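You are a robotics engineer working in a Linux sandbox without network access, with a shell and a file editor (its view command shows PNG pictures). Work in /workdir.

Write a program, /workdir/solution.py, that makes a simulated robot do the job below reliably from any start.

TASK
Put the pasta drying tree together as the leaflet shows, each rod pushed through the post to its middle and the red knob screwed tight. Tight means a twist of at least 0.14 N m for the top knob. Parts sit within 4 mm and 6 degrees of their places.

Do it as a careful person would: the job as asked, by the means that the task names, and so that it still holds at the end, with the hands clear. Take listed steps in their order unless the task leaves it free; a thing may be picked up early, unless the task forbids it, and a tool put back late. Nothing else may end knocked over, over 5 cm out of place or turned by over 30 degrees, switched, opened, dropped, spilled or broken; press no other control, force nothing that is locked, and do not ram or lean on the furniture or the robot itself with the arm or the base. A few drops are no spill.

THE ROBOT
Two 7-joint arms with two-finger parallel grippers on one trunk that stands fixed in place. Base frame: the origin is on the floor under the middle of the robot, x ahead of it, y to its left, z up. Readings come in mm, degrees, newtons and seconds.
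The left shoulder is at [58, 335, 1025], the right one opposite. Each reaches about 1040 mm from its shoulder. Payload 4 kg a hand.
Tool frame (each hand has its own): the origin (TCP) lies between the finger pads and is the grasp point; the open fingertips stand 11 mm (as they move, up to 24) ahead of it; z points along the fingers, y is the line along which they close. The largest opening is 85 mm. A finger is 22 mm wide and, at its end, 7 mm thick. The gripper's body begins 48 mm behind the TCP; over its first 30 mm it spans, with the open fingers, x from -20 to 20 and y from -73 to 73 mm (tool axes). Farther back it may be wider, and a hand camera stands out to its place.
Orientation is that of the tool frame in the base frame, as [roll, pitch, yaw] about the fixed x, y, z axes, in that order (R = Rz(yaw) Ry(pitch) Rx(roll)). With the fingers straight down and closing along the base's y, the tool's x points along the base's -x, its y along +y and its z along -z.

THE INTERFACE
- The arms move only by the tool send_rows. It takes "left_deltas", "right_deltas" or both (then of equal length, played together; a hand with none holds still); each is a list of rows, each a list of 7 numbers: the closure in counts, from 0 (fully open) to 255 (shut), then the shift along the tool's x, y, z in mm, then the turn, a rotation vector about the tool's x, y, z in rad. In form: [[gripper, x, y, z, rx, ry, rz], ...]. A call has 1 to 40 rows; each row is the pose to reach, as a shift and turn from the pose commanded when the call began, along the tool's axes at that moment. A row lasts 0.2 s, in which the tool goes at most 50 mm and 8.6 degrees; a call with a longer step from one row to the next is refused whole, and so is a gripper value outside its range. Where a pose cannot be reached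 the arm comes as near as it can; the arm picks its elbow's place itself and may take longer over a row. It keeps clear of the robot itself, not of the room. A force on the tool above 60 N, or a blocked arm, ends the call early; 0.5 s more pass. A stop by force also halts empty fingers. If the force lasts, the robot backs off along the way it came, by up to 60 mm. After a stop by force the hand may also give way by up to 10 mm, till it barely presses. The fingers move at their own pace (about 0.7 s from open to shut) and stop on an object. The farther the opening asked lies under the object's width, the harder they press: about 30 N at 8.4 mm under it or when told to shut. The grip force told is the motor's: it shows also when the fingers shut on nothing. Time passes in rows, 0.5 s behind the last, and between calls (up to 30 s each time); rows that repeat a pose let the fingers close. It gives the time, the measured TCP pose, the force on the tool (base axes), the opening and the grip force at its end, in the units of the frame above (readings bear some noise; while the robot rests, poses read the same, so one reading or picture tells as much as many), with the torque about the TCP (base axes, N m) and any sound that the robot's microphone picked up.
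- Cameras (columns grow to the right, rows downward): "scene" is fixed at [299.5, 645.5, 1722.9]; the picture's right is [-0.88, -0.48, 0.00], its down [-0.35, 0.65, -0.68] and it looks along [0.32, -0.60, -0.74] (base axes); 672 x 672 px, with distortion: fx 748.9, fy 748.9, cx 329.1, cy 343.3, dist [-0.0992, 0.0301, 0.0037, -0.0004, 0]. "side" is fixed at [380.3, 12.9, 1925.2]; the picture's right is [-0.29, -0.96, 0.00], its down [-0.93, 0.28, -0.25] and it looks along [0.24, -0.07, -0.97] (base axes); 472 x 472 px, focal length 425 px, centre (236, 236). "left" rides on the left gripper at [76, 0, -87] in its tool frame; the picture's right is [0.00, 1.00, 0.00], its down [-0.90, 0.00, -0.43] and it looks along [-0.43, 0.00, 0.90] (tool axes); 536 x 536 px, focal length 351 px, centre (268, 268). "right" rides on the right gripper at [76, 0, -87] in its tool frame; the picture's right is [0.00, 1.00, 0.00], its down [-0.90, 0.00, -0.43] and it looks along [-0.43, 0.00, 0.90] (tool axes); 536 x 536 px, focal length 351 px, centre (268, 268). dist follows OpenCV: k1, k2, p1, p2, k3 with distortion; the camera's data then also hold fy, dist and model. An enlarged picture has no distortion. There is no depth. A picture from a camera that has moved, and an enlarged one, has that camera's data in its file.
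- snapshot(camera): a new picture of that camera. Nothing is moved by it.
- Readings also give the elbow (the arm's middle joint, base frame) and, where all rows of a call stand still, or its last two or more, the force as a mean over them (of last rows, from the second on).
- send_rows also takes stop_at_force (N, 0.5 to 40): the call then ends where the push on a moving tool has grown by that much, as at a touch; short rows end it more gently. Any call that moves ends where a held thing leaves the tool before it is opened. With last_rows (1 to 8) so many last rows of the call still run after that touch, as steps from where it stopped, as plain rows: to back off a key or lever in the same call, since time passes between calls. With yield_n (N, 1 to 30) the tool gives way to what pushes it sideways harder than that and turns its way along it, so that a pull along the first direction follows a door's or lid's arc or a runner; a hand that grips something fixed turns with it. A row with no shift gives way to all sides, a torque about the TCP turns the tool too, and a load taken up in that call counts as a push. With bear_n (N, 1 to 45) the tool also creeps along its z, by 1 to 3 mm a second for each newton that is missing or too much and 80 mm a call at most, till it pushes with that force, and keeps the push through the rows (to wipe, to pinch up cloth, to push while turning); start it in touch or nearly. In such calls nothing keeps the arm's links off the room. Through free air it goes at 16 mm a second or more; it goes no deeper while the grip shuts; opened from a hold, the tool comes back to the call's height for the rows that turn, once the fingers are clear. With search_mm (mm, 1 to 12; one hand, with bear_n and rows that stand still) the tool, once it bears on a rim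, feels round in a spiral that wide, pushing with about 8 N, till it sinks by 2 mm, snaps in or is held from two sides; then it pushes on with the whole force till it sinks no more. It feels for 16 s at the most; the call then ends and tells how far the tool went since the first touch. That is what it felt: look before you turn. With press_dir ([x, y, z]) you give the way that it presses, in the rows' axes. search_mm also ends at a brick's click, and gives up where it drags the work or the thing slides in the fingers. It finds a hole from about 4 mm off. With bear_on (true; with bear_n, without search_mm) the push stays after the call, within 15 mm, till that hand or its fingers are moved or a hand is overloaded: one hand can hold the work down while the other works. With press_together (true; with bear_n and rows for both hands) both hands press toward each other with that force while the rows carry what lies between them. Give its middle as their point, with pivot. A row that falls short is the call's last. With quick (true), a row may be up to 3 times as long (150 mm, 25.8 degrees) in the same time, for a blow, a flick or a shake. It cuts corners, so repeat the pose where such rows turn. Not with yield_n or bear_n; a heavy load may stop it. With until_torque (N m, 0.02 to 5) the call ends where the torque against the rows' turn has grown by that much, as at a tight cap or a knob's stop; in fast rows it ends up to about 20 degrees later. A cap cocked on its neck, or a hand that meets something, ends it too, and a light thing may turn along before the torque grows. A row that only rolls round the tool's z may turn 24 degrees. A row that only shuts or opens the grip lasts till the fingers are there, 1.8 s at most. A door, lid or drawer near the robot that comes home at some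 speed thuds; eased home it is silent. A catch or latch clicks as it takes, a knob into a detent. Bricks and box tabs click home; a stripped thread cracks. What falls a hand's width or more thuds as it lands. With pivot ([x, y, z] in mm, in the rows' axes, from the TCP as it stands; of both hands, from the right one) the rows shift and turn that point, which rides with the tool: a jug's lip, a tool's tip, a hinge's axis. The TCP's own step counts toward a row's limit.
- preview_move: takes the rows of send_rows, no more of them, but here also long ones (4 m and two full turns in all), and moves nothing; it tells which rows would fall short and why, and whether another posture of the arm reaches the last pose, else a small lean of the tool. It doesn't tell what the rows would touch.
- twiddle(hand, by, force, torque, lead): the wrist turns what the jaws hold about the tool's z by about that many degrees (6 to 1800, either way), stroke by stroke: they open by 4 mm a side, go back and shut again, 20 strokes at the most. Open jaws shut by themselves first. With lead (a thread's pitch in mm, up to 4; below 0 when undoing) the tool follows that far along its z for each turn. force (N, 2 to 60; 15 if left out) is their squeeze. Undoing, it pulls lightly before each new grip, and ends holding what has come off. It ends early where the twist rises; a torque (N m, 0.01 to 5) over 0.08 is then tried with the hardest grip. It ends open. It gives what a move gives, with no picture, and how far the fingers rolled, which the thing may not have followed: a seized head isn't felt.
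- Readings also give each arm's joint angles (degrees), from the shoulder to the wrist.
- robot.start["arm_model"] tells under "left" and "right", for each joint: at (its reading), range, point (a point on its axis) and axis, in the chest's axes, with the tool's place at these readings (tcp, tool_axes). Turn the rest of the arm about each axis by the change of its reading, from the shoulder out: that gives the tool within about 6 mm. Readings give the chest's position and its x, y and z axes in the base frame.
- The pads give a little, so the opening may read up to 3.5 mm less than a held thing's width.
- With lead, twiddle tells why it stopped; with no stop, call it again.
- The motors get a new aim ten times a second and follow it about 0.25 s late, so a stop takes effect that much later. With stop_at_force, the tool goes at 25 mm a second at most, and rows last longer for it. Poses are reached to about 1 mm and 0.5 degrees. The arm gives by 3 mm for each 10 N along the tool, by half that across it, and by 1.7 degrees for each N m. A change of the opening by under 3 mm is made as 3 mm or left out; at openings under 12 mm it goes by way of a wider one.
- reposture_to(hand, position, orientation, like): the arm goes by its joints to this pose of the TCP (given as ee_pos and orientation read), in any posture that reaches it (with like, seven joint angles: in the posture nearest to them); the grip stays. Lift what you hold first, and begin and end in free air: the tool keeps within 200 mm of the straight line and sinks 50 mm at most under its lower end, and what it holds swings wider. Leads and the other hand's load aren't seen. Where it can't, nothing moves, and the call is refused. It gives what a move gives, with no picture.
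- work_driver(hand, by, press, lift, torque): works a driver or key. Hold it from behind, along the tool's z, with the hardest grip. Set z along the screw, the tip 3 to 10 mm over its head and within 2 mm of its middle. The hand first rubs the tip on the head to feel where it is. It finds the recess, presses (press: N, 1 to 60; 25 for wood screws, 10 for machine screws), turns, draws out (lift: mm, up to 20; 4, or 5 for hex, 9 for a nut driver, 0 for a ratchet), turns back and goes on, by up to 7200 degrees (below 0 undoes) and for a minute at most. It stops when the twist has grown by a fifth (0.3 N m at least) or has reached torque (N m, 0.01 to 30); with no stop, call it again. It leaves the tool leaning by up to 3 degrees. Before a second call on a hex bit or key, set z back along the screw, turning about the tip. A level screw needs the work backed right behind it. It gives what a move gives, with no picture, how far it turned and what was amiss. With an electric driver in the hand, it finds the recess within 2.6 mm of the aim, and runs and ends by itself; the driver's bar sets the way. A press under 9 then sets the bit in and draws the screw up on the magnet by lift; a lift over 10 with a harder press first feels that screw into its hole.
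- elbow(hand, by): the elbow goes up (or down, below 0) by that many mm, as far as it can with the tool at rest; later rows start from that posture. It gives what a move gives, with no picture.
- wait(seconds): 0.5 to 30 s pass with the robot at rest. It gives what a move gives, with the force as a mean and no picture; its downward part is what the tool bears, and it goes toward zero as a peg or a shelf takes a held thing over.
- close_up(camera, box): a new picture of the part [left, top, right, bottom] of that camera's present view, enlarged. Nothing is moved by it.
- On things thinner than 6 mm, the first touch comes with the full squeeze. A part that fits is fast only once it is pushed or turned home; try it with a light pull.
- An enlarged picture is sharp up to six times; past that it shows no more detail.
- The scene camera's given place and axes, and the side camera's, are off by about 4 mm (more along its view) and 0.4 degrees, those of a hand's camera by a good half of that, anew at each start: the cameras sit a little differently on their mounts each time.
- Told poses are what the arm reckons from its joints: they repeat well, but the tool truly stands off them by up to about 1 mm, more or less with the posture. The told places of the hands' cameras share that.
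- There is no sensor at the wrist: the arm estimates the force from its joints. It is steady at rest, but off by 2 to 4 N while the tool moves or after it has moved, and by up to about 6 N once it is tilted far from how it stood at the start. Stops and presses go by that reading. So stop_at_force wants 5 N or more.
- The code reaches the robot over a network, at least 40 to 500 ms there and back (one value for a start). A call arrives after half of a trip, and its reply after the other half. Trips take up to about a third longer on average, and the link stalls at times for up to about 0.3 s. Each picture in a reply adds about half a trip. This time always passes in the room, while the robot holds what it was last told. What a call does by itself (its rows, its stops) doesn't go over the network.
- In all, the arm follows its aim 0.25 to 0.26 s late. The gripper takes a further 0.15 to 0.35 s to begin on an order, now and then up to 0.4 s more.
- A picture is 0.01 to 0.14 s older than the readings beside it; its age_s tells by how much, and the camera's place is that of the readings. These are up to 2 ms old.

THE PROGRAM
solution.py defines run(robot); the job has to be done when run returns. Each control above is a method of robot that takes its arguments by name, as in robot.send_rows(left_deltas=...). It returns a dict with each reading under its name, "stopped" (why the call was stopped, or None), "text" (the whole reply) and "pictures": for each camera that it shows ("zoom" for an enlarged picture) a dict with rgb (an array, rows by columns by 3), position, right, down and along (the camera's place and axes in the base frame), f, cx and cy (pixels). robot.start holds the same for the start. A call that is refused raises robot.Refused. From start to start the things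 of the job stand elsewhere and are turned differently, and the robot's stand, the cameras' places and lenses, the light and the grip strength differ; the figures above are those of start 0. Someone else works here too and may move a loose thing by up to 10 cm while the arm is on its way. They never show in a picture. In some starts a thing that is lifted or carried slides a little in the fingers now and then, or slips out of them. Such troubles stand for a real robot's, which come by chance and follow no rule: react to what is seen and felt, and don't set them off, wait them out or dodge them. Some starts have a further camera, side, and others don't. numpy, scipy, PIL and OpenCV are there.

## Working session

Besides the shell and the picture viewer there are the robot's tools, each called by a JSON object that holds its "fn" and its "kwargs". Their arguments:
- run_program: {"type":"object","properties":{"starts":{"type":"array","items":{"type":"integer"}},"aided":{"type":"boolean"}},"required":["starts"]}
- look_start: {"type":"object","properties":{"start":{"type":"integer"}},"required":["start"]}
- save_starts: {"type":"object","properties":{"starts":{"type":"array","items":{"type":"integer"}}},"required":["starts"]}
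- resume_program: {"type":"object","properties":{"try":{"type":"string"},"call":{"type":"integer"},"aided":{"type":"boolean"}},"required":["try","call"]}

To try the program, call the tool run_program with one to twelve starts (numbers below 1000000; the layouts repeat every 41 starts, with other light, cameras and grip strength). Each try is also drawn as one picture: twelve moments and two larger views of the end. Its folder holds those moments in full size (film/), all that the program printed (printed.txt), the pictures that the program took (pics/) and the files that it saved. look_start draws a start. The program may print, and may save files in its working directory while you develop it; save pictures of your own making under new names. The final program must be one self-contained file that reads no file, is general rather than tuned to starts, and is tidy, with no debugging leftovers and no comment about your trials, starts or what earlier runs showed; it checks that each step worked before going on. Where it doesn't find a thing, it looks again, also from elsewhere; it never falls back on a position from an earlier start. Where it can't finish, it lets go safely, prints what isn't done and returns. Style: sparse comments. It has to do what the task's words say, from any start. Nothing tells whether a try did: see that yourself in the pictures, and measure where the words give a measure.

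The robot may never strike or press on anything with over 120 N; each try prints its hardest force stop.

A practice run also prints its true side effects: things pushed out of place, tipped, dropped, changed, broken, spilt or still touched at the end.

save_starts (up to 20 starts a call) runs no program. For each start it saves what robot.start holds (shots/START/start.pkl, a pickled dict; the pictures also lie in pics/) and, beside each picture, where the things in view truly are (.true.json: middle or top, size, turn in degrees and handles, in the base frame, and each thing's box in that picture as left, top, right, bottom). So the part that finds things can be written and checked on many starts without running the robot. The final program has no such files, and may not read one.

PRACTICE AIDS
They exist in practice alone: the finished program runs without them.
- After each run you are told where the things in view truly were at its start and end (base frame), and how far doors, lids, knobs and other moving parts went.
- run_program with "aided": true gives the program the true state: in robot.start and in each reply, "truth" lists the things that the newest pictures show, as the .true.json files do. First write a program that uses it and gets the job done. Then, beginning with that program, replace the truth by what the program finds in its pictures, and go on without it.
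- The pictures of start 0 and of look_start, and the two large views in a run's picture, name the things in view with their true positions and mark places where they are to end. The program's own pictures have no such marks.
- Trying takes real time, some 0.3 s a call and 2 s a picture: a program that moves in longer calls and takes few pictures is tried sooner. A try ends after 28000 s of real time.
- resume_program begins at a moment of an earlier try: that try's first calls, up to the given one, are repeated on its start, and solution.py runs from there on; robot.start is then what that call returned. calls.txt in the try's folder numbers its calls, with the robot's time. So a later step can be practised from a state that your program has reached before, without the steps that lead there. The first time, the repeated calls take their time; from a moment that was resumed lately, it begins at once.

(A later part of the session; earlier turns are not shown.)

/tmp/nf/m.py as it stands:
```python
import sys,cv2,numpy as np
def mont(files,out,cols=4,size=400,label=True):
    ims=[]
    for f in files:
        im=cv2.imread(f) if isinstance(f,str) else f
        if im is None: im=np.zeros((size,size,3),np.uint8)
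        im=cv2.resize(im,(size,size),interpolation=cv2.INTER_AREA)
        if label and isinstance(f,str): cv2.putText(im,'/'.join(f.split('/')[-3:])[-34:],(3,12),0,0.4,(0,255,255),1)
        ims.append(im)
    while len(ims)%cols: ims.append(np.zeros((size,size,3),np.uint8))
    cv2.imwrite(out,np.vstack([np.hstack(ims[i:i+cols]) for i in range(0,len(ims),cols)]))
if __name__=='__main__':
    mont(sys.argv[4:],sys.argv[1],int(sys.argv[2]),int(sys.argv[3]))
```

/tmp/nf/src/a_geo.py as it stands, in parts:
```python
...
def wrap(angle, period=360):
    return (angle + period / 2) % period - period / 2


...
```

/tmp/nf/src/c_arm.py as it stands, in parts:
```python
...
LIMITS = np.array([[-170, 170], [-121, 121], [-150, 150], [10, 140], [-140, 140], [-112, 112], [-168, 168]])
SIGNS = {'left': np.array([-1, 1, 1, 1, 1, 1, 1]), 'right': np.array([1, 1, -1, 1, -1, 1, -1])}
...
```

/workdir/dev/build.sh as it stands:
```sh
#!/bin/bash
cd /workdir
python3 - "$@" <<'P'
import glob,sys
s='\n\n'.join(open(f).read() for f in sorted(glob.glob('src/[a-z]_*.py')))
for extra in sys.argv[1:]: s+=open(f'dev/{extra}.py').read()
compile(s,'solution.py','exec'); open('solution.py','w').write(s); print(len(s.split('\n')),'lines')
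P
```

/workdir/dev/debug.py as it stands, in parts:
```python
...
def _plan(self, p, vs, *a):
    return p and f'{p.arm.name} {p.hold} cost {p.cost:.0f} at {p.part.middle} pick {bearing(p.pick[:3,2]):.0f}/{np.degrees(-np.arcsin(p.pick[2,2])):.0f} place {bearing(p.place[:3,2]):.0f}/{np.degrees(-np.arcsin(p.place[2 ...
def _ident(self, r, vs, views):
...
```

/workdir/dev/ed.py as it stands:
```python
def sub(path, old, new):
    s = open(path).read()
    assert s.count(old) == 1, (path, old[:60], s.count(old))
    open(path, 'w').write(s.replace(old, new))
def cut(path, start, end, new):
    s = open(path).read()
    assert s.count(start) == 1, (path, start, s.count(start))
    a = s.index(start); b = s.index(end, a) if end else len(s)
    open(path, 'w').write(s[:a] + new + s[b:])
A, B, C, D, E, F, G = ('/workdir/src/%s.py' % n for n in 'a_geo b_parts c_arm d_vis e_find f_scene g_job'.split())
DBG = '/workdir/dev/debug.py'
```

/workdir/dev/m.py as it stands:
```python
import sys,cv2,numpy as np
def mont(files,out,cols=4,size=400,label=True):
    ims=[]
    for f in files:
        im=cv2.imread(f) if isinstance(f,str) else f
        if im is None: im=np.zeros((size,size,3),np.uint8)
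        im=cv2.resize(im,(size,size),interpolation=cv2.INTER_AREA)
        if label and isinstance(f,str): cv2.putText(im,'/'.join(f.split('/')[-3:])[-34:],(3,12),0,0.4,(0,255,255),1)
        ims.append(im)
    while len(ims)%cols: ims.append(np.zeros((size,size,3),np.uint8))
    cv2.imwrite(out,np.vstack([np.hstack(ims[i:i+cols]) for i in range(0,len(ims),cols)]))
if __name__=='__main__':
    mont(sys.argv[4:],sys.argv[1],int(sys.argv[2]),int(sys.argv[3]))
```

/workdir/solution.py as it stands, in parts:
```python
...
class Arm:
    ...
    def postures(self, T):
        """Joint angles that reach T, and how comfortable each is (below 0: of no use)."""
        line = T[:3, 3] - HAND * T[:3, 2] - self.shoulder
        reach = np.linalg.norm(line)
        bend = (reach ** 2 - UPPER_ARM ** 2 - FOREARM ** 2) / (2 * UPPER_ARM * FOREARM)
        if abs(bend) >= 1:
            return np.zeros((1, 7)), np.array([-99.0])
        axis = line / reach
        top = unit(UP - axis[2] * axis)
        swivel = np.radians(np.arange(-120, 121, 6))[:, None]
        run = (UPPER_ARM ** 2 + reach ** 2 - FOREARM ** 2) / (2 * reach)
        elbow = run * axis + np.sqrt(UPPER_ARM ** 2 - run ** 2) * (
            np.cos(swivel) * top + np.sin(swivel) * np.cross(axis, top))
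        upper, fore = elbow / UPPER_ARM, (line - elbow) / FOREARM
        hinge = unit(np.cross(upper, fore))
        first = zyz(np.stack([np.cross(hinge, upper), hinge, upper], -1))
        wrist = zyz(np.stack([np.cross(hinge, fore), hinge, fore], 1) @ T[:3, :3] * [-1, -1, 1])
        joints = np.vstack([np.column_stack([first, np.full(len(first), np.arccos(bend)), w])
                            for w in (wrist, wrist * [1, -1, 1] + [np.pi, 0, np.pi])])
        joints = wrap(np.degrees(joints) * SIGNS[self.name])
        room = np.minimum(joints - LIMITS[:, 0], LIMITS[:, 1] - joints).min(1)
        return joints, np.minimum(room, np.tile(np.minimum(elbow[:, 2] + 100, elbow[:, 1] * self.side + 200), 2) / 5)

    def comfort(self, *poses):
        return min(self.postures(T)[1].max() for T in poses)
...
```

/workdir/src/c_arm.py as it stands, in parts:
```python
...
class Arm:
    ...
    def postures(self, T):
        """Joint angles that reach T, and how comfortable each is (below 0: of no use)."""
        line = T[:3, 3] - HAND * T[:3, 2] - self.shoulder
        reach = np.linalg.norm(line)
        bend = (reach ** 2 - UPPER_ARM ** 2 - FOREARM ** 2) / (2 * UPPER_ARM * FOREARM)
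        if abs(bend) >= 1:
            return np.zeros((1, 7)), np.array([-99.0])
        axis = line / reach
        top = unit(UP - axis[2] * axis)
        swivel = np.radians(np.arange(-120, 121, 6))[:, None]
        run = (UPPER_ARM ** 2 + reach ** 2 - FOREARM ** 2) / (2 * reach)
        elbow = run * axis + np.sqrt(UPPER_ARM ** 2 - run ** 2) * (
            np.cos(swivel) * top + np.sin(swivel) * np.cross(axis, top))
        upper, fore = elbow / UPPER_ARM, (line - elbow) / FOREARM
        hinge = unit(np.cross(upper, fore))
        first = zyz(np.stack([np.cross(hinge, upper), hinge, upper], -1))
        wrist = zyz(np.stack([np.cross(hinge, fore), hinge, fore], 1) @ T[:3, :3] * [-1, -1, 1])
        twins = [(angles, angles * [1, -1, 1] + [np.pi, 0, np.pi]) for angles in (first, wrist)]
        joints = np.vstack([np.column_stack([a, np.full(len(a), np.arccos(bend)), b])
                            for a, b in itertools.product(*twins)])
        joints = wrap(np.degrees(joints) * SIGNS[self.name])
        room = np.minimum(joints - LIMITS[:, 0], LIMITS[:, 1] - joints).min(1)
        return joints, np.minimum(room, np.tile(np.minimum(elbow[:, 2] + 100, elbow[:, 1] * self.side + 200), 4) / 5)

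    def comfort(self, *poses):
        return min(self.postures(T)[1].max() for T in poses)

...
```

```bash
cd /workdir/dev && python3 - <<'E'
from ed import *
cut(C,"        twins = [","    def comfort",'''        joints = np.vstack([np.column_stack([first, np.full(len(first), np.arccos(bend)), w])
                            for w in (wrist, wrist * [1, -1, 1] + [np.pi, 0, np.pi])])
        joints = wrap(np.degrees(joints) * SIGNS[self.name])
        room = np.minimum(joints - LIMITS[:, 0], LIMITS[:, 1] - joints).min(1)
        return joints, np.minimum(room, np.tile(np.minimum(elbow[:, 2] + 100, elbow[:, 1] * self.side + 200), 2) / 5)

''')
E
sed -n '/^grasp call 2[45][0-9]/,/^thread_rod/p' ../runs/026_start0/log.txt | cut -c1-220 | head -50; grep -E "^identify|^plan_for|^grasp|^lay_out" ../runs/026_start15/log.txt | head -8 | cut -c1-250
```

```text
grasp call 248 t=446.9 cpu 0.3 [[99]] [-0.1 -0.1  0. ] gap 9.9
  glide left False call 249 cpu 0.7
  swing left False call 249 cpu 0.0
  glide left False call 249 cpu 0.7
  250 repo r [478.9, -181.0, 1033.4] F [-1.2, -0.7, 0.1] M [-0.25, -0.1, -0.1] 28.4 [ 22  15 -26 106  48  64 -67]  dq 46 dt 4.5 miss 2
  251 repo r [442.2, -295.3, 1003.1] F [-0.4, 0.1, -0.1] M [-0.16, -0.02, -0.15] 28.4 [  1  10 -19 107  21  61 -22]  dq 45 dt 3.1 miss 3
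  252 repo r [443.0, -362.8, 1019.5] F [-0.8, -0.9, -0.3] M [-0.14, 0.15, -0.16] 28.4 [-22   6 -13 107  -6  57  24]  dq 46 dt 3.0 miss 4
  253 repo r [469.8, -470.1, 1090.2] F [-1.4, -0.5, 0.7] M [-0.12, -0.09, -0.25] 28.4 [-40   1  -2 108 -35  54  70]  dq 47 dt 3.1 miss 3
  256 send l [584.9, 231.6, 880.4] F [-0.4, -1.9, 0.4] M [0.52, 0.2, 0.13] 0.0 [ 20  28  11 110  -8  19   2] stopped in row 8 (left hand): the held thing left the tool; the commanded pose is now the measured one 
!! travel call 256 t=464.1: the rod slipped out of the left hand
!! thread_rod call 256 t=464.1: the rod slipped out of the left hand
let_go call 257 t=465.4 cpu 0.0 
  258 repo l [511.9, 186.8, 1124.9] F [1.2, -0.8, -0.4] M [0.36, 0.23, 0.08] 28.0 [ 28   2   2  99  18  51 -34]  dq 36 dt 2.7 miss 2
watch call 259 t=468.1 cpu 0.1 left wanted 0 got 0/72 q [ 28   2   2  99  18  51 -34]
  261 repo l [525.0, 267.4, 974.7] F [-0.9, -1.5, -0.4] M [0.21, -0.09, 0.18] 28.0 [-29  23 -42 101  11  49  13]  dq 56 dt 3.4 miss 2
  262 repo l [517.6, 381.8, 1069.6] F [-0.2, -3.2, -3.3] M [0.36, -0.2, -0.05] 28.0 [-86  44 -87 102   4  47  59]  dq 57 dt 3.2 miss 3
watch call 263 t=474.7 cpu 0.1 left wanted -50 got -50/57 q [-86  44 -87 102   4  47  59]
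  265 repo r [483.7, -379.6, 1061.5] F [-2.1, -0.6, 0.1] M [-0.21, -0.37, -0.18] 28.4 [-62   6 -53 104  -5  52  21]  dq 51 dt 3.6 miss 2
  266 repo r [518.8, -283.5, 1125.2] F [-1.4, -0.8, 1.2] M [-0.26, -0.16, -0.3] 28.4 [-80   5 -92 101  15  48 -18]  dq 39 dt 2.7 miss 14
watch call 267 t=481.0 cpu 0.1 right wanted 0 got -0/72 q [-80   5 -92 101  15  48 -18]
  269 repo r [523.9, -478.0, 1068.8] F [-0.1, -0.5, 2.9] M [-0.33, 0.23, 0.07] 28.4 [-87  47 -79  90   2  59  70]  dq 88 dt 5.5 miss 2
watch call 270 t=486.5 cpu 0.1 right wanted 50 got 50/57 q [-87  47 -79  90   2  59  70]
  272 repo r [670.6, -336.6, 993.8] F [-0.5, -2.8, 3.4] M [-0.22, 0.34, -0.12] 28.4 [-44  88 -81  43  -2  91  95]  dq 47 dt 4.2 miss 3
watch call 273 t=490.7 cpu 0.1 right wanted 89 got 89/20 q [-44  88 -81  43  -2  91  95]
!! measure_rods call 274 t=490.7: rod 7 isn't to be seen in the post
identify call 274 t=490.7 cpu 7.0 True foot [674.8 -65.6 770. ] 89 post [674.8 -65.1 871.2] standing True loose 2 odd [] fitted 6 knob (array([ 787.8, -235.7,  772. ]), 0, array([-0.2,  0.3,  0. ]))
plan_for call 274 t=490.7 cpu 0.2 left Hold(height=-45, pitch=-38, sink=12, rise=0) cost -29 at [696.3 334.9 769. ] pick -8/52 place -1/52 roll -0
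  275 repo l [558.7, 352.8, 889.0] F [-0.2, 1.4, -0.2] M [0.06, -0.05, -0.13] 28.0 [-21  24 -15 128  22  -9  -7]  dq 72 dt 9.6 miss 3
  280 send l [643.1, 341.1, 778.3] F [-0.3, -1.8, 2.2] M [0.32, 0.36, 0.24] 28.0 [ -8  45  -4 116  17 -19  -4]  
grasp call 281 t=506.3 cpu 0.1 [[98]] [ 0.5 -0.7  0. ] gap 9.9
watch call 286 t=516.2 cpu 0.1 right wanted 89 got 89/22 q [-59  85 -82  68  -1  80  94]
gauge call 288 t=516.2 cpu 0.2 [[71, 55], [82, 41]] base [ 0.4 -1.   0.4] held [-0.8 -0.3  0.2] grip [-0.3 -0.3 -0.4  0.1 -0.1  0.1] basetilt 0.1
  289 send l [462.1, -65.4, 964.3] F [-2.4, 0.1, 0.4] M [-0.04, -0.12, 0.05] 9.9 [ 96  36  55 100   0  33 -53]  
  290 send l [481.3, -65.5, 963.4] F [-1.6, -0.9, 0.1] M [0.18, -0.02, 0.18] 9.9 [ 93  36  53  98  -1  33 -51]  
unmoved call 291 t=521.0 cpu 0.0 True [[86]] base [ 0.3 -0.6  0.7] held [-0.9 -0.9  0.9]
  292 send l [623.8, -66.1, 961.4] F [-1.5, -1.4, 1.4] M [0.24, 0.09, 0.19] 9.9 [ 68  44  42  79  -6  36 -39]  
measure_rods call 295 t=530.6 cpu 0.1 [[92]] [-0.1  0.9  0.3 -0.4 -0.7  0.7 -0.3] [array([-0.2,  1.5,  0.7])]
thread_rod call 295 t=530.6 cpu 0.9 
identify call 66 t=145.3 cpu 14.1 True foot [654.2 -16.4 770. ] -4 post [684.7 137.1 766. ] standing False loose 8 odd [] fitted 0 knob (array([ 713.3, -130.4,  758. ]), 180, array([-0.7, -0.4,  0. ]))
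grasp call 74 t=163.7 cpu 0.1 [[95]] [-0.6 -0.7  0. ] gap 35.2
identify call 115 t=258.4 cpu 14.4 True foot [654.2 -16.5 770. ] -4 post [684.9 137.  766. ] standing False loose 8 odd [] fitted 0 knob (array([ 588. , -236.4,  768. ]), 90, array([-0.3, -0.5,  0. ]))
lay_out call 115 t=258.4 cpu 17.0 
plan_for call 115 t=258.4 cpu 17.8 right Hold(height=24.0, pitch=35, sink=12.0, rise=0.0) cost -36 at [ 588.  -236.4  768. ] pick -31/55 place 90/35 roll 0
plan_for call 115 t=258.4 cpu 0.0 left Hold(height=115, pitch=0, sink=12.0, rise=0.0) cost -55 at [684.9 137.  766. ] pick 0/90 place -94/-0 roll 0
grasp call 122 t=273.0 cpu 0.1 [[97]] [0.7 0.1 0. ] gap 32.0
plan_for call 141 t=307.6 cpu 0.6 left Hold(height=-45, pitch=-38, sink=12, rise=0) cost -37 at [693.9 205.3 769. ] pick -3/52 place -4/52 roll -0
```

```bash
cd /workdir/dev && python3 - <<'E'
from ed import *
sub(DBG,"np.degrees(-np.arcsin(p.pick[2,2]))","np.degrees(-np.arcsin(.9999*p.pick[2,2]))")
E
./build.sh debug
```

```text
2028 lines
```

{"fn": "run_program", "kwargs": {"starts": [43,45,46,47,48,49,50,51], "aided": true}}

```text
start 43: the simulator could not run this start; take another

start 45: the program ran to its end; ended at 1121 s after 559 calls; force stops 0; side effects: none; picture: runs/027_start45/film.png
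truly, at the start (base frame, mm): marble foot middle [787.0, -152.0, 755.0], turned 157.0 degrees; drilled post middle [736.0, 27.0, 766.0], turned -95.0 degrees; drying rod middle [751.0, 230.0, 769.0], turned -95.0 degrees; drying rod middle [747.0, 185.0, 769.0], turned -95.0 degrees; drying rod middle [744.0, 140.0, 769.0], turned -95.0 degrees; drying rod middle [740.0, 95.0, 769.0], turned -95.0 degrees; drying rod middle [727.0, -529.0, 769.0], turned -89.0 degrees; drying rod middle [726.0, -484.0, 769.0], turned -89.0 degrees; drying rod middle [726.0, -439.0, 769.0], turned -89.0 degrees; drying rod middle [725.0, -394.0, 769.0], turned -89.0 degrees; top knob middle [666.0, -296.0, 770.0], turned 23.0 degrees; post board middle [743.0, 125.0, 755.0], turned -95.0 degrees
truly, at the end (base frame, mm): marble foot middle [787.0, -152.0, 755.0], turned 157.0 degrees; drilled post middle [787.0, -152.0, 877.0], turned -114.0 degrees; drying rod middle [786.0, -152.0, 970.0], turned -114.0 degrees; drying rod middle [786.0, -152.0, 930.0], turned -114.0 degrees; drying rod middle [786.0, -152.0, 890.0], turned 66.0 degrees; drying rod middle [786.0, -152.0, 850.0], turned -115.0 degrees; drying rod middle [787.0, -152.0, 870.0], turned -24.0 degrees; drying rod middle [786.0, -153.0, 830.0], turned -23.0 degrees; drying rod middle [787.0, -152.0, 910.0], turned -24.0 degrees; drying rod middle [788.0, -151.0, 950.0], turned -24.0 degrees; top knob middle [787.0, -152.0, 1016.0], turned 22.0 degrees; rod board middle [726.0, -424.0, 755.0], turned -89.0 degrees
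fit rod 4: the rod slipped out of the left hand
The tree is put together.
time 1120.6 calls 559 cpu 139

start 46: the program ran to its end; ended at 1255 s after 607 calls; force stops 0; side effects: none; picture: runs/027_start46/film.png
truly, at the start (base frame, mm): marble foot middle [689.0, -41.0, 755.0], turned -162.0 degrees; drilled post middle [707.0, 143.0, 766.0], turned -91.0 degrees; drying rod middle [708.0, 346.0, 769.0], turned -91.0 degrees; drying rod middle [708.0, 301.0, 769.0], turned -91.0 degrees; drying rod middle [707.0, 256.0, 769.0], turned -91.0 degrees; drying rod middle [707.0, 211.0, 769.0], turned -91.0 degrees; drying rod middle [691.0, -431.0, 769.0], turned -89.0 degrees; drying rod middle [691.0, -386.0, 769.0], turned -89.0 degrees; drying rod middle [690.0, -341.0, 769.0], turned -89.0 degrees; drying rod middle [689.0, -296.0, 769.0], turned -89.0 degrees; top knob middle [608.0, -240.0, 770.0], turned -53.0 degrees; post board middle [707.0, 241.0, 755.0], turned -91.0 degrees; rod board middle [690.0, -326.0, 755.0], turned -89.0 degrees
truly, at the end (base frame, mm): marble foot middle [689.0, -41.0, 755.0], turned -162.0 degrees; drilled post middle [689.0, -41.0, 877.0], turned -162.0 degrees; drying rod middle [690.0, -41.0, 970.0], turned -163.0 degrees; drying rod middle [689.0, -40.0, 930.0], turned -162.0 degrees; drying rod middle [689.0, -41.0, 890.0], turned -162.0 degrees; drying rod middle [689.0, -39.0, 850.0], turned -163.0 degrees; drying rod middle [688.0, -41.0, 830.0], turned -71.0 degrees; drying rod middle [690.0, -41.0, 950.0], turned -72.0 degrees; drying rod middle [689.0, -41.0, 870.0], turned -72.0 degrees; drying rod middle [690.0, -41.0, 910.0], turned -72.0 degrees; top knob middle [689.0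, -41.0, 1016.0], turned -60.0 degrees; rod board middle [690.0, -326.0, 755.0], turned -89.0 degrees
screw the knob on: the knob doesn't go onto the stud
screw the knob on: the knob doesn't go onto the stud
The tree is put together.
time 1254.6 calls 607 cpu 145

start 47: the program did not end by itself; ended at 213 s after 113 calls; force stops 0; side effects: pasta rod is still touched; picture: runs/027_start47/film.png
truly, at the start (base frame, mm): marble foot middle [693.0, -59.0, 755.0], turned 31.0 degrees; drilled post middle [739.0, 125.0, 766.0], turned -93.0 degrees; drying rod middle [747.0, 328.0, 769.0], turned -93.0 degrees; drying rod middle [745.0, 283.0, 769.0], turned -93.0 degrees; drying rod middle [743.0, 238.0, 769.0], turned -93.0 degrees; drying rod middle [741.0, 193.0, 769.0], turned -93.0 degrees; drying rod middle [716.0, -446.0, 769.0], turned -95.0 degrees; drying rod middle [719.0, -401.0, 769.0], turned -95.0 degrees; drying rod middle [723.0, -356.0, 769.0], turned -95.0 degrees; drying rod middle [726.0, -311.0, 769.0], turned -95.0 degrees; top knob middle [645.0, -230.0, 770.0], turned -134.0 degrees; rod board middle [724.0, -341.0, 755.0], turned -95.0 degrees
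truly, at the end (base frame, mm): marble foot middle [693.0, -59.0, 755.0], turned 31.0 degrees; drilled post middle [694.0, -59.0, 877.0], turned -149.0 degrees; drying rod middle [747.0, 328.0, 769.0], turned -93.0 degrees; drying rod middle [745.0, 283.0, 769.0], turned -93.0 degrees; drying rod middle [743.0, 238.0, 769.0], turned -93.0 degrees; drying rod middle [741.0, 193.0, 769.0], turned -93.0 degrees; drying rod middle [716.0, -446.0, 769.0], turned -95.0 degrees; drying rod middle [719.0, -401.0, 769.0], turned -95.0 degrees; drying rod middle [723.0, -356.0, 769.0], turned -95.0 degrees; drying rod middle [571.0, -133.0, 834.0], turned -59.0 degrees; top knob middle [645.0, -230.0, 770.0], turned -134.0 degrees; post board middle [742.0, 223.0, 755.0], turned -93.0 degrees; rod board middle [724.0, -341.0, 755.0], turned -95.0 degrees

start 48: the simulator could not run this start; take another

start 49: the program ran to its end; ended at 1441 s after 618 calls; force stops 0; side effects: none; picture: runs/027_start49/film.png
truly, at the start (base frame, mm): marble foot middle [664.0, -14.0, 755.0], turned -89.0 degrees; drilled post middle [696.0, 140.0, 766.0], turned -93.0 degrees; drying rod middle [707.0, 342.0, 769.0], turned -93.0 degrees; drying rod middle [704.0, 297.0, 769.0], turned -93.0 degrees; drying rod middle [702.0, 252.0, 769.0], turned -93.0 degrees; drying rod middle [699.0, 208.0, 769.0], turned -93.0 degrees; drying rod middle [682.0, -408.0, 769.0], turned -90.0 degrees; drying rod middle [681.0, -363.0, 769.0], turned -90.0 degrees; drying rod middle [681.0, -318.0, 769.0], turned -90.0 degrees; drying rod middle [681.0, -273.0, 769.0], turned -90.0 degrees; top knob middle [728.0, -154.0, 760.0], turned -141.0 degrees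; rod board middle [681.0, -303.0, 755.0], turned -90.0 degrees; post board middle [701.0, 237.0, 755.0], turned -93.0 degrees
truly, at the end (base frame, mm): marble foot middle [664.0, -14.0, 755.0], turned -89.0 degrees; drilled post middle [664.0, -14.0, 877.0], turned -180.0 degrees; drying rod middle [664.0, -16.0, 970.0], turned -180.0 degrees; drying rod middle [664.0, -13.0, 930.0], turned 180.0 degrees; drying rod middle [665.0, -14.0, 890.0], turned -179.0 degrees; drying rod middle [664.0, -16.0, 850.0], turned -180.0 degrees; drying rod middle [665.0, -14.0, 950.0], turned -90.0 degrees; drying rod middle [663.0, -14.0, 910.0], turned -90.0 degrees; drying rod middle [665.0, -14.0, 870.0], turned -90.0 degrees; drying rod middle [664.0, -14.0, 830.0], turned -89.0 degrees; top knob middle [664.0, -14.0, 1016.0], turned -141.0 degrees; rod board middle [681.0, -302.0, 755.0], turned -90.0 degrees
The tree is put together.
time 1440.2 calls 618 cpu 127

start 50: the program ran to its end; ended at 1247 s after 585 calls; force stops 0; side effects: none; picture: runs/027_start50/film.png
truly, at the start (base frame, mm): marble foot middle [698.0, -95.0, 755.0], turned 4.0 degrees; drilled post middle [692.0, 91.0, 766.0], turned -89.0 degrees; drying rod middle [687.0, 294.0, 769.0], turned -89.0 degrees; drying rod middle [688.0, 249.0, 769.0], turned -89.0 degrees; drying rod middle [689.0, 204.0, 769.0], turned -89.0 degrees; drying rod middle [689.0, 159.0, 769.0], turned -89.0 degrees; drying rod middle [668.0, -499.0, 769.0], turned -95.0 degrees; drying rod middle [673.0, -454.0, 769.0], turned -95.0 degrees; drying rod middle [677.0, -409.0, 769.0], turned -95.0 degrees; drying rod middle [681.0, -364.0, 769.0], turned -95.0 degrees; top knob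 middle [597.0, -263.0, 770.0], turned -103.0 degrees; rod board middle [678.0, -394.0, 755.0], turned -95.0 degrees; post board middle [689.0, 189.0, 755.0], turned -89.0 degrees
truly, at the end (base frame, mm): marble foot middle [698.0, -95.0, 755.0], turned 4.0 degrees; drilled post middle [698.0, -95.0, 877.0], turned -176.0 degrees; drying rod middle [698.0, -95.0, 970.0], turned -176.0 degrees; drying rod middle [698.0, -94.0, 930.0], turned -177.0 degrees; drying rod middle [698.0, -93.0, 890.0], turned -177.0 degrees; drying rod middle [698.0, -94.0, 850.0], turned -177.0 degrees; drying rod middle [700.0, -95.0, 870.0], turned -86.0 degrees; drying rod middle [697.0, -95.0, 950.0], turned -86.0 degrees; drying rod middle [698.0, -95.0, 910.0], turned -86.0 degrees; drying rod middle [700.0, -95.0, 830.0], turned -85.0 degrees; top knob middle [698.0, -95.0, 1016.0], turned -104.0 degrees; rod board middle [678.0, -394.0, 755.0], turned -95.0 degrees
The tree is put together.
time 1246.1 calls 585 cpu 151

start 51: the program ran to its end; ended at 1107 s after 519 calls; force stops 0; side effects: none; picture: runs/027_start51/film.png
truly, at the start (base frame, mm): marble foot middle [714.0, -6.0, 755.0], turned 44.0 degrees; drilled post middle [688.0, 204.0, 766.0], turned -87.0 degrees; drying rod middle [676.0, 406.0, 769.0], turned -87.0 degrees; drying rod middle [679.0, 362.0, 769.0], turned -87.0 degrees; drying rod middle [681.0, 317.0, 769.0], turned -87.0 degrees; drying rod middle [684.0, 272.0, 769.0], turned -87.0 degrees; drying rod middle [669.0, -397.0, 769.0], turned -92.0 degrees; drying rod middle [671.0, -352.0, 769.0], turned -92.0 degrees; drying rod middle [672.0, -307.0, 769.0], turned -92.0 degrees; drying rod middle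 [674.0, -262.0, 769.0], turned -92.0 degrees; top knob middle [716.0, -214.0, 770.0], turned -7.0 degrees; rod board middle [673.0, -292.0, 755.0], turned -92.0 degrees; post board middle [682.0, 302.0, 755.0], turned -87.0 degrees
truly, at the end (base frame, mm): marble foot middle [714.0, -6.0, 755.0], turned 44.0 degrees; drilled post middle [714.0, -6.0, 877.0], turned -137.0 degrees; drying rod middle [712.0, -5.0, 970.0], turned -138.0 degrees; drying rod middle [713.0, -6.0, 930.0], turned -138.0 degrees; drying rod middle [712.0, -5.0, 890.0], turned -138.0 degrees; drying rod middle [712.0, -5.0, 850.0], turned -138.0 degrees; drying rod middle [714.0, -6.0, 950.0], turned -46.0 degrees; drying rod middle [714.0, -6.0, 910.0], turned -47.0 degrees; drying rod middle [714.0, -6.0, 870.0], turned -46.0 degrees; drying rod middle [713.0, -6.0, 830.0], turned -47.0 degrees; top knob middle [714.0, -6.0, 1016.0], turned -8.0 degrees; rod board middle [673.0, -292.0, 755.0], turned -92.0 degrees; post board middle [682.0, 301.0, 755.0], turned -87.0 degrees
The tree is put together.
time 1107.2 calls 519 cpu 114
```

```bash
cd /workdir; free -m; ls runs | grep 027; for s in 43 48 47; do echo == $s; ls runs/027_start$s 2>/dev/null| head -30 | tr '\n' ' '; cat runs/027_start$s/printed.txt 2>/dev/null| tail -5; tail -4 runs/027_start$s/log.txt 2>/dev/null| cut -c1-220;  tail -3 runs/027_start$s/calls.txt 2>/dev/null; done
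```

```text
               total        used        free      shared  buff/cache   available
Mem:            3984         301        3747          13         119        3682
Swap:              0           0           0
027_start43
027_start45
027_start46
027_start47
027_start48
027_start49
027_start50
027_start51
== 43
d008_gauge.pkl d010_gauge.pkl d013_gauge.pkl d016_rods.pkl d018_gauge.pkl log.txt pics printed.txt solution.py v001_survey.jpg v002_survey.jpg v003_survey.jpg v004_survey.jpg v005_knob.jpg v006_knob.jpg v007_knob.jpg v008_grasp.jpg v009_gauge.jpg v010_gauge.jpg v011_gauge.jpg v012_gauge.jpg v013_grasp.jpg v014_gauge.jpg v015_gauge.jpg v016_unmoved.jpg v017_rods.jpg v018_grasp.jpg v019_gauge.jpg v020_gauge.jpg v021_unmoved.jpg   132 send l [550.2, 103.3, 863.7] F [2.1, -0.6, 0.8] M [0.08, 0.31, -0.1] 10.1 [ 10  31 -15 122  -6  -9  18]  
  133 send l [566.2, 93.1, 863.0] F [1.1, -1.0, 0.8] M [0.03, 0.21, -0.12] 10.1 [ 12  32 -13 119  -6  -7  18]  
unmoved call 134 t=270.6 cpu 0.0 True [[83]] base [ 1.2 -0.6  0.5] held [ 1.1 -0.5  0.3]
  135 send l [687.4, 17.3, 861.4] F [2.5, 2.6, 1.1] M [-0.14, 0.48, -0.39] 10.1 [22 44 -5 90 -8  9 15]  
== 48
log.txt pics printed.txt solution.py v001_survey.jpg v002_survey.jpg v003_survey.jpg v004_survey.jpg v005_knob.jpg v006_knob.jpg v007_knob.jpg v008_grasp.jpg v009_survey.jpg v010_survey.jpg v011_survey.jpg v012_survey.jpg v013_grasp.jpg get the knob ready: the left hand finds no way
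  135 repo l [715.8, -176.3, 895.8] F [-0.8, -0.2, 0.0] M [-0.12, 0.06, 0.18] 34.8 [  3  70 -55  74 -70  -5  48]  dq 64 dt 10.1 miss 2
  REFUSED reposture_to it found no way there; nothing moved
  swing left False call 136 cpu 0.5
  139 send l [562.5, -162.9, 784.8] F [-0.2, 0.0, 0.8] M [0.06, 0.0, 0.23] 34.8 [  5  77 -45  64 -18  43 101] stopped in row 14 (left hand): the force on the tool changed by as much as was asked; the commanded pose now l
== 47
calls.txt d008_gauge.pkl d010_gauge.pkl d013_gauge.pkl film film.png log.txt pics printed.txt solution.py v001_survey.jpg v002_survey.jpg v003_survey.jpg v004_survey.jpg v005_knob.jpg v006_knob.jpg v007_knob.jpg v008_grasp.jpg v009_gauge.jpg v010_gauge.jpg v011_gauge.jpg v012_gauge.jpg v013_grasp.jpg v014_gauge.jpg v015_gauge.jpg watch call 108 t=205.8 cpu 0.1 left wanted -59 got -74/22 q [-18  60  -1 111  93 -82  -9]
gauge call 110 t=205.8 cpu 0.2 [[99, 0], [93, 59]] base [-1.4  0.7  0.1] held [-0.6  0.4  0.2] grip [ 0.5  0.6 -0.8 -0.   0.1 -0.2] basetilt 0.1
  111 send r [511.2, -169.5, 845.3] F [-1.0, -0.1, -1.1] M [-0.13, -0.22, -0.05] 10.0 [ -4  31 -22 133   2 -18  18]  
  112 send r [526.9, -159.6, 845.0] F [-0.4, 0.7, -1.1] M [-0.31, -0.17, -0.05] 10.0 [ -2  32 -21 130   1 -16  18]  
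111 208.4 s send_rows
112 211.0 s send_rows
113 213.3 s close_up
```

```bash
cd /workdir && n=$(grep -n "^thread_rod" runs/027_start46/log.txt | tail -1 | cut -d: -f1); tail -n +$n runs/027_start46/log.txt | grep -v "^  [0-9]* repo" | sed -n '1,/^place_knob/p' | cut -c1-200
```

```text
thread_rod call 307 t=655.1 cpu 1.3 
plan_for call 307 t=655.1 cpu 0.1 right Hold(height=24.0, pitch=55, sink=12.0, rise=0.0) cost -64 at [ 607.5 -240.3  772. ] pick 75/55 place 75/55 roll 0
  313 send r [606.8, -246.9, 784.1] F [-1.1, 0.8, 1.6] M [-0.3, -0.09, -0.13] 52.4 [  7  53  28  94 109 -62 -44]  
grasp call 314 t=666.5 cpu 0.1 [[100]] [ 0.  -0.6  0. ] gap 35.2
  reach left False call 319 cpu 0.4
  reach left False call 319 cpu 0.3
watch call 325 t=692.8 cpu 1.0 left wanted -15 got -15/14 q [  32   53  -32  135  -36 -108   19]
gauge call 327 t=692.8 cpu 0.4 [[89, 0], [96, 75]] base [ 2.2 -0.2 -0.2] held [-0.8  0.1  1.2] grip [0.1 0.  1.3 0.5 0.1 0.2] basetilt 0.4
gauge call 330 t=696.5 cpu 0.4 [[92, 0], [84, 69]] base [ 2.4 -0.3 -0.2] held [ 0.2 -0.1  0.6] grip [-0.   0.6  0.6  0.9  1.4  0.1] basetilt 0.3
  332 send r [690.2, -48.0, 1042.0] F [-0.3, 1.5, -0.8] M [-0.15, -0.05, -0.09] 35.2 [ 26  44  35  57 122 -78 -96] stopped in row 10 (right hand): the force on the tool changed by as much as was asked
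gauge call 335 t=702.3 cpu 0.4 [[89, 0], [93, 92]] base [ 2.7 -0.2 -0.2] held [-0.4  0.1  0.8] grip [-0.1  0.3  0.8  1.   1.7  0.1] basetilt 0.3
  337 send r [689.9, -47.9, 1041.9] F [-1.4, 1.4, 1.0] M [-0.31, -0.2, -0.28] 35.2 [ 26  44  35  57 122 -78 -96] stopped in row 8 (right hand): the force on the tool changed by as much as was asked; t
gauge call 340 t=707.9 cpu 0.3 [[95, 0], [91, 73]] base [ 2.6 -0.2 -0.2] held [0.1 0.1 0.2] grip [-0.3  0.1  1.4  1.   2.3  0.1] basetilt 0.3
  342 send r [689.7, -47.9, 1042.1] F [-1.5, 0.3, 0.4] M [-0.16, -0.2, -0.21] 35.2 [ 27  43  35  59 122 -77 -96] stopped in row 8 (right hand): the force on the tool changed by as much as was asked; t
gauge call 345 t=713.4 cpu 0.3 [[93, 0], [94, 99]] base [ 2.6 -0.1 -0.2] held [-0.6  0.4  0.9] grip [-0.3  0.3  0.5  1.2  2.6  0.1] basetilt 0.3
  347 send r [689.9, -47.9, 1041.8] F [-0.2, 1.0, 0.9] M [-0.23, -0.07, -0.06] 35.2 [ 27  43  35  59 122 -76 -95] stopped in row 7 (right hand): the force on the tool changed by as much as was asked; 
!! place_knob call 348 t=718.7: the knob doesn't go onto the stud
  352 send r [605.7, -247.7, 784.1] F [-1.8, 1.0, 3.3] M [-0.18, -0.07, -0.12] 34.8 [  7  52  27  97 107 -59 -40]  
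let_go call 354 t=732.2 cpu 0.1 
watch call 358 t=743.3 cpu 0.2 left wanted 0 got -2/72 q [ 19   4  -4  97  16  50 -29]
watch call 362 t=750.9 cpu 0.1 left wanted -50 got -50/57 q [-81  42 -79  97  -2  49  66]
watch call 367 t=761.6 cpu 0.1 right wanted 0 got -1/72 q [113   9 116 104 -12  48   7]
watch call 371 t=771.5 cpu 0.1 right wanted 50 got 50/57 q [-45  24   0  91 -49  77 112]
identify call 372 t=771.5 cpu 2.1 True foot [689.6 -39.8 769.8] 108 post [689.6 -39.8 870.8] standing True loose 0 odd [] fitted 8 knob (array([ 608.7, -241.4,  772.8]), 0, array([-0.3,  0.6,  0.8]))
plan_for call 372 t=771.5 cpu 0.1 right Hold(height=24.0, pitch=55, sink=12.0, rise=0.0) cost -63 at [ 608.7 -241.4  772.8] pick 69/55 place 75/55 roll 0
  378 send r [606.3, -249.3, 785.3] F [-0.3, 0.1, 0.0] M [-0.08, -0.09, -0.04] 52.0 [-33  57 -39  96  -6  27  86]  
grasp call 379 t=785.2 cpu 0.1 [[100]] [-0.2 -0.6  0.8] gap 35.2
watch call 386 t=803.1 cpu 0.2 left wanted -15 got -15/14 q [  35   51  -29  135  -37 -106   16]
gauge call 388 t=803.1 cpu 0.4 [[90, 0], [100, 93]] base [ 2.2  0.1 -0.3] held [-0.1 -0.2  1.1] grip [ 0.5  0.1 -1.3  0.6  0.2 -0.1] basetilt 0.4
gauge call 391 t=806.3 cpu 0.3 [[93, 0], [92, 96]] base [ 2.2 -0.  -0.2] held [0.  0.1 0.7] grip [ 0.5  0.4 -1.2  1.5  0.5 -0. ] basetilt 0.3
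  393 send r [689.7, -48.0, 1043.9] F [-0.3, 0.1, 1.4] M [-0.17, -0.1, -0.08] 35.2 [ -4  46 -36  55  -3  64  58] stopped in row 8 (right hand): the force on the tool changed by as much as was asked; t
gauge call 396 t=812.0 cpu 0.3 [[95, 0], [95, 97]] base [ 2.2 -0.  -0.3] held [ 0.2 -0.2  0.3] grip [ 0.8  0.5 -1.6  1.7  0.5  0. ] basetilt 0.3
  398 send r [689.2, -48.7, 1043.9] F [-1.4, 2.6, 0.6] M [-0.27, -0.28, -0.25] 35.2 [ -4  46 -36  56  -3  63  58] stopped in row 9 (right hand): the force on the tool changed by as much as was asked; 
gauge call 401 t=817.5 cpu 0.3 [[93, 0], [98, 97]] base [ 2.4 -0.1 -0.2] held [-0.2  0.1  0.6] grip [ 0.2  0.1 -1.6  1.8  0.8  0.1] basetilt 0.3
  403 send r [688.9, -47.6, 1043.5] F [-2.3, 1.0, 0.3] M [-0.22, -0.33, -0.26] 35.2 [ -4  45 -36  57  -3  62  58] stopped in row 9 (right hand): the force on the tool changed by as much as was asked; 
gauge call 406 t=823.1 cpu 0.4 [[96, 0], [97, 92]] base [ 1.8  0.1 -0.2] held [0.4 0.3 0.2] grip [ 0.4  0.3 -1.6  1.9  0.8  0.1] basetilt 0.3
  408 send r [689.5, -48.2, 1044.0] F [-1.4, 2.6, 0.8] M [-0.29, -0.22, -0.28] 35.2 [ -4  46 -36  56  -3  63  58] stopped in row 10 (right hand): the force on the tool changed by as much as was asked;
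!! place_knob call 409 t=829.0: the knob doesn't go onto the stud
  413 send r [604.9, -249.1, 785.9] F [-0.2, 1.3, 3.3] M [-0.35, 0.04, -0.15] 35.2 [-33  56 -39  98  -5  24  86]  
let_go call 415 t=842.4 cpu 0.1 
watch call 419 t=854.0 cpu 0.2 left wanted 0 got -1/72 q [ 25   3   3  98  15  49 -29]
watch call 423 t=861.7 cpu 0.1 left wanted -50 got -50/57 q [-81  41 -79  97  -2  49  66]
watch call 428 t=870.6 cpu 0.1 right wanted 0 got -2/72 q [-92  -1 -97 101   2  47  -6]
watch call 431 t=876.1 cpu 0.1 right wanted 50 got 49/57 q [-86  47 -79  90   2  58  70]
identify call 432 t=876.1 cpu 2.1 True foot [689.4 -39.9 769.8] 108 post [689.4 -39.9 870.8] standing True loose 0 odd [] fitted 8 knob (array([ 608.6, -242.8,  772.4]), 0, array([-0.4, -0.8,  0.4]))
plan_for call 432 t=876.1 cpu 0.1 right Hold(height=24.0, pitch=55, sink=12.0, rise=0.0) cost -64 at [ 608.6 -242.8  772.4] pick 73/55 place 75/55 roll 0
  438 send r [606.5, -249.6, 784.8] F [-0.8, 2.4, 0.4] M [-0.37, -0.12, -0.14] 52.4 [-35  60 -44  94   4  31  81]  
grasp call 439 t=889.6 cpu 0.1 [[100]] [-0.4 -0.9  0.4] gap 34.8
  reach left False call 442 cpu 0.4
watch call 447 t=909.9 cpu 0.7 left wanted -15 got -15/14 q [  35   52  -30  135  -37 -107   17]
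gauge call 449 t=909.9 cpu 0.4 [[89, 0], [100, 87]] base [ 2.1  0.1 -0.2] held [-0.4 -0.3  1. ] grip [ 0.6  0.3  1.6  0.7 -0.2 -0. ] basetilt 0.3
gauge call 452 t=912.8 cpu 0.3 [[90, 0], [85, 100]] base [ 2.3  0.1 -0.3] held [-0.4 -0.5  0.6] grip [ 0.8  0.6  1.6  1.8 -0.3 -0. ] basetilt 0.4
  454 send r [689.5, -48.4, 1036.7] F [-1.6, 1.8, 5.1] M [-0.36, 0.39, -0.04] 34.4 [ -6  48 -42  56   2  63  55]  
knob_gap call 457 t=921.8 cpu 0.1 [[92]] 7.832081539357671 [([690.0, -41.0, 1024.0], -59.0), ([690.0, -41.0, 877.0], -162.0)]
place_knob call 457 t=921.8 cpu 1.9 
```

```bash
cd /workdir && ls runs/027_start46/v*gauge* | tail -20 | tr '\n' ' '; f=($(ls runs/027_start46/v*gauge* | tail -20)); python3 dev/m.py /tmp/a.png 3 500 ${f[0]} ${f[1]} ${f[4]} ${f[5]} ${f[18]} ${f[19]}; grep -h "^gauge" runs/02[67]*/log.txt | awk '{print}' | wc -l; for s in runs/02[67]*; do echo $s $(awk '/^plan_for.*height=2[14]/{n=0} /^gauge/{n++; l=$0} /^place_knob/{print n, l}' $s/log.txt | cut -c1-140); done
```

```text
runs/027_start46/v061_gauge.jpg runs/027_start46/v062_gauge.jpg runs/027_start46/v063_gauge.jpg runs/027_start46/v064_gauge.jpg runs/027_start46/v065_gauge.jpg runs/027_start46/v066_gauge.jpg runs/027_start46/v072_gauge.jpg runs/027_start46/v073_gauge.jpg runs/027_start46/v074_gauge.jpg runs/027_start46/v075_gauge.jpg runs/027_start46/v076_gauge.jpg runs/027_start46/v077_gauge.jpg runs/027_start46/v078_gauge.jpg runs/027_start46/v079_gauge.jpg runs/027_start46/v080_gauge.jpg runs/027_start46/v081_gauge.jpg runs/027_start46/v087_gauge.jpg runs/027_start46/v088_gauge.jpg runs/027_start46/v089_gauge.jpg runs/027_start46/v090_gauge.jpg 133
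runs/026_start0 2 gauge call 341 t=616.8 cpu 0.3 [[84, 0], [75, 88]] base [ 0.5 -0.9 -0.4] held [-0.2 -1.1 0.5] grip [ 0.6 -0.8 -0.2 -0.1 -1.1 0.1] baseti
runs/026_start1 2 gauge call 303 t=569.7 cpu 0.3 [[12, 0], [23, 38]] base [-0.4 0.6 -0.5] held [-0.8 -0. 0.1] grip [ 0.6 -0.2 -0.2 -0.2 -1.5 0.3] baseti
runs/026_start11 2 gauge call 326 t=593.3 cpu 0.3 [[79, 0], [84, 99]] base [ 0.5 0.3 -0.2] held [-0.3 0.7 -0.5] grip [-0.3 -0.1 -0.6 -1.3 1.9 -0.2] baseti
runs/026_start15 2 gauge call 402 t=820.6 cpu 0.3 [[77, 73], [96, 77]] base [ 0.4 -0.3 -0.4] held [ 0.4 -0.9 0.4] grip [ 0.8 -1. 0.6 -2.4 -3.1 0.1] baset
runs/027_start43
runs/027_start45 2 gauge call 361 t=722.2 cpu 0.4 [[29, 0], [63, 31]] base [ 1. -2. -0.5] held [-0.2 -1.7 0.1] grip [ 0.5 0.5 0.9 -1.2 -0.4 -0. ] baseti
runs/027_start46 2 gauge call 452 t=912.8 cpu 0.3 [[90, 0], [85, 100]] base [ 2.3 0.1 -0.3] held [-0.4 -0.5 0.6] grip [ 0.8 0.6 1.6 1.8 -0.3 -0. ] baset
runs/027_start47
runs/027_start48
runs/027_start49 2 gauge call 362 t=855.5 cpu 0.3 [[76, 0], [54, 89]] base [-0.8 0.3 -0. ] held [-0.2 0.3 -0.1] grip [-0.6 0.4 -0.4 -0.4 0.2 0.2] baseti
runs/027_start50 2 gauge call 337 t=755.0 cpu 0.4 [[83, 0], [55, 25]] base [-0.4 0.7 -0.3] held [-0.3 0.1 -0.3] grip [-0. -0.7 -0.6 -0.1 0. 0. ] baseti
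runs/027_start51 2 gauge call 328 t=714.3 cpu 0.4 [[89, 0], [92, 94]] base [-0.8 -0.5 -0.4] held [-1.4 -0.9 -0.4] grip [-0.2 -0.8 0.2 -1.5 0.1 0.1] baseti
```

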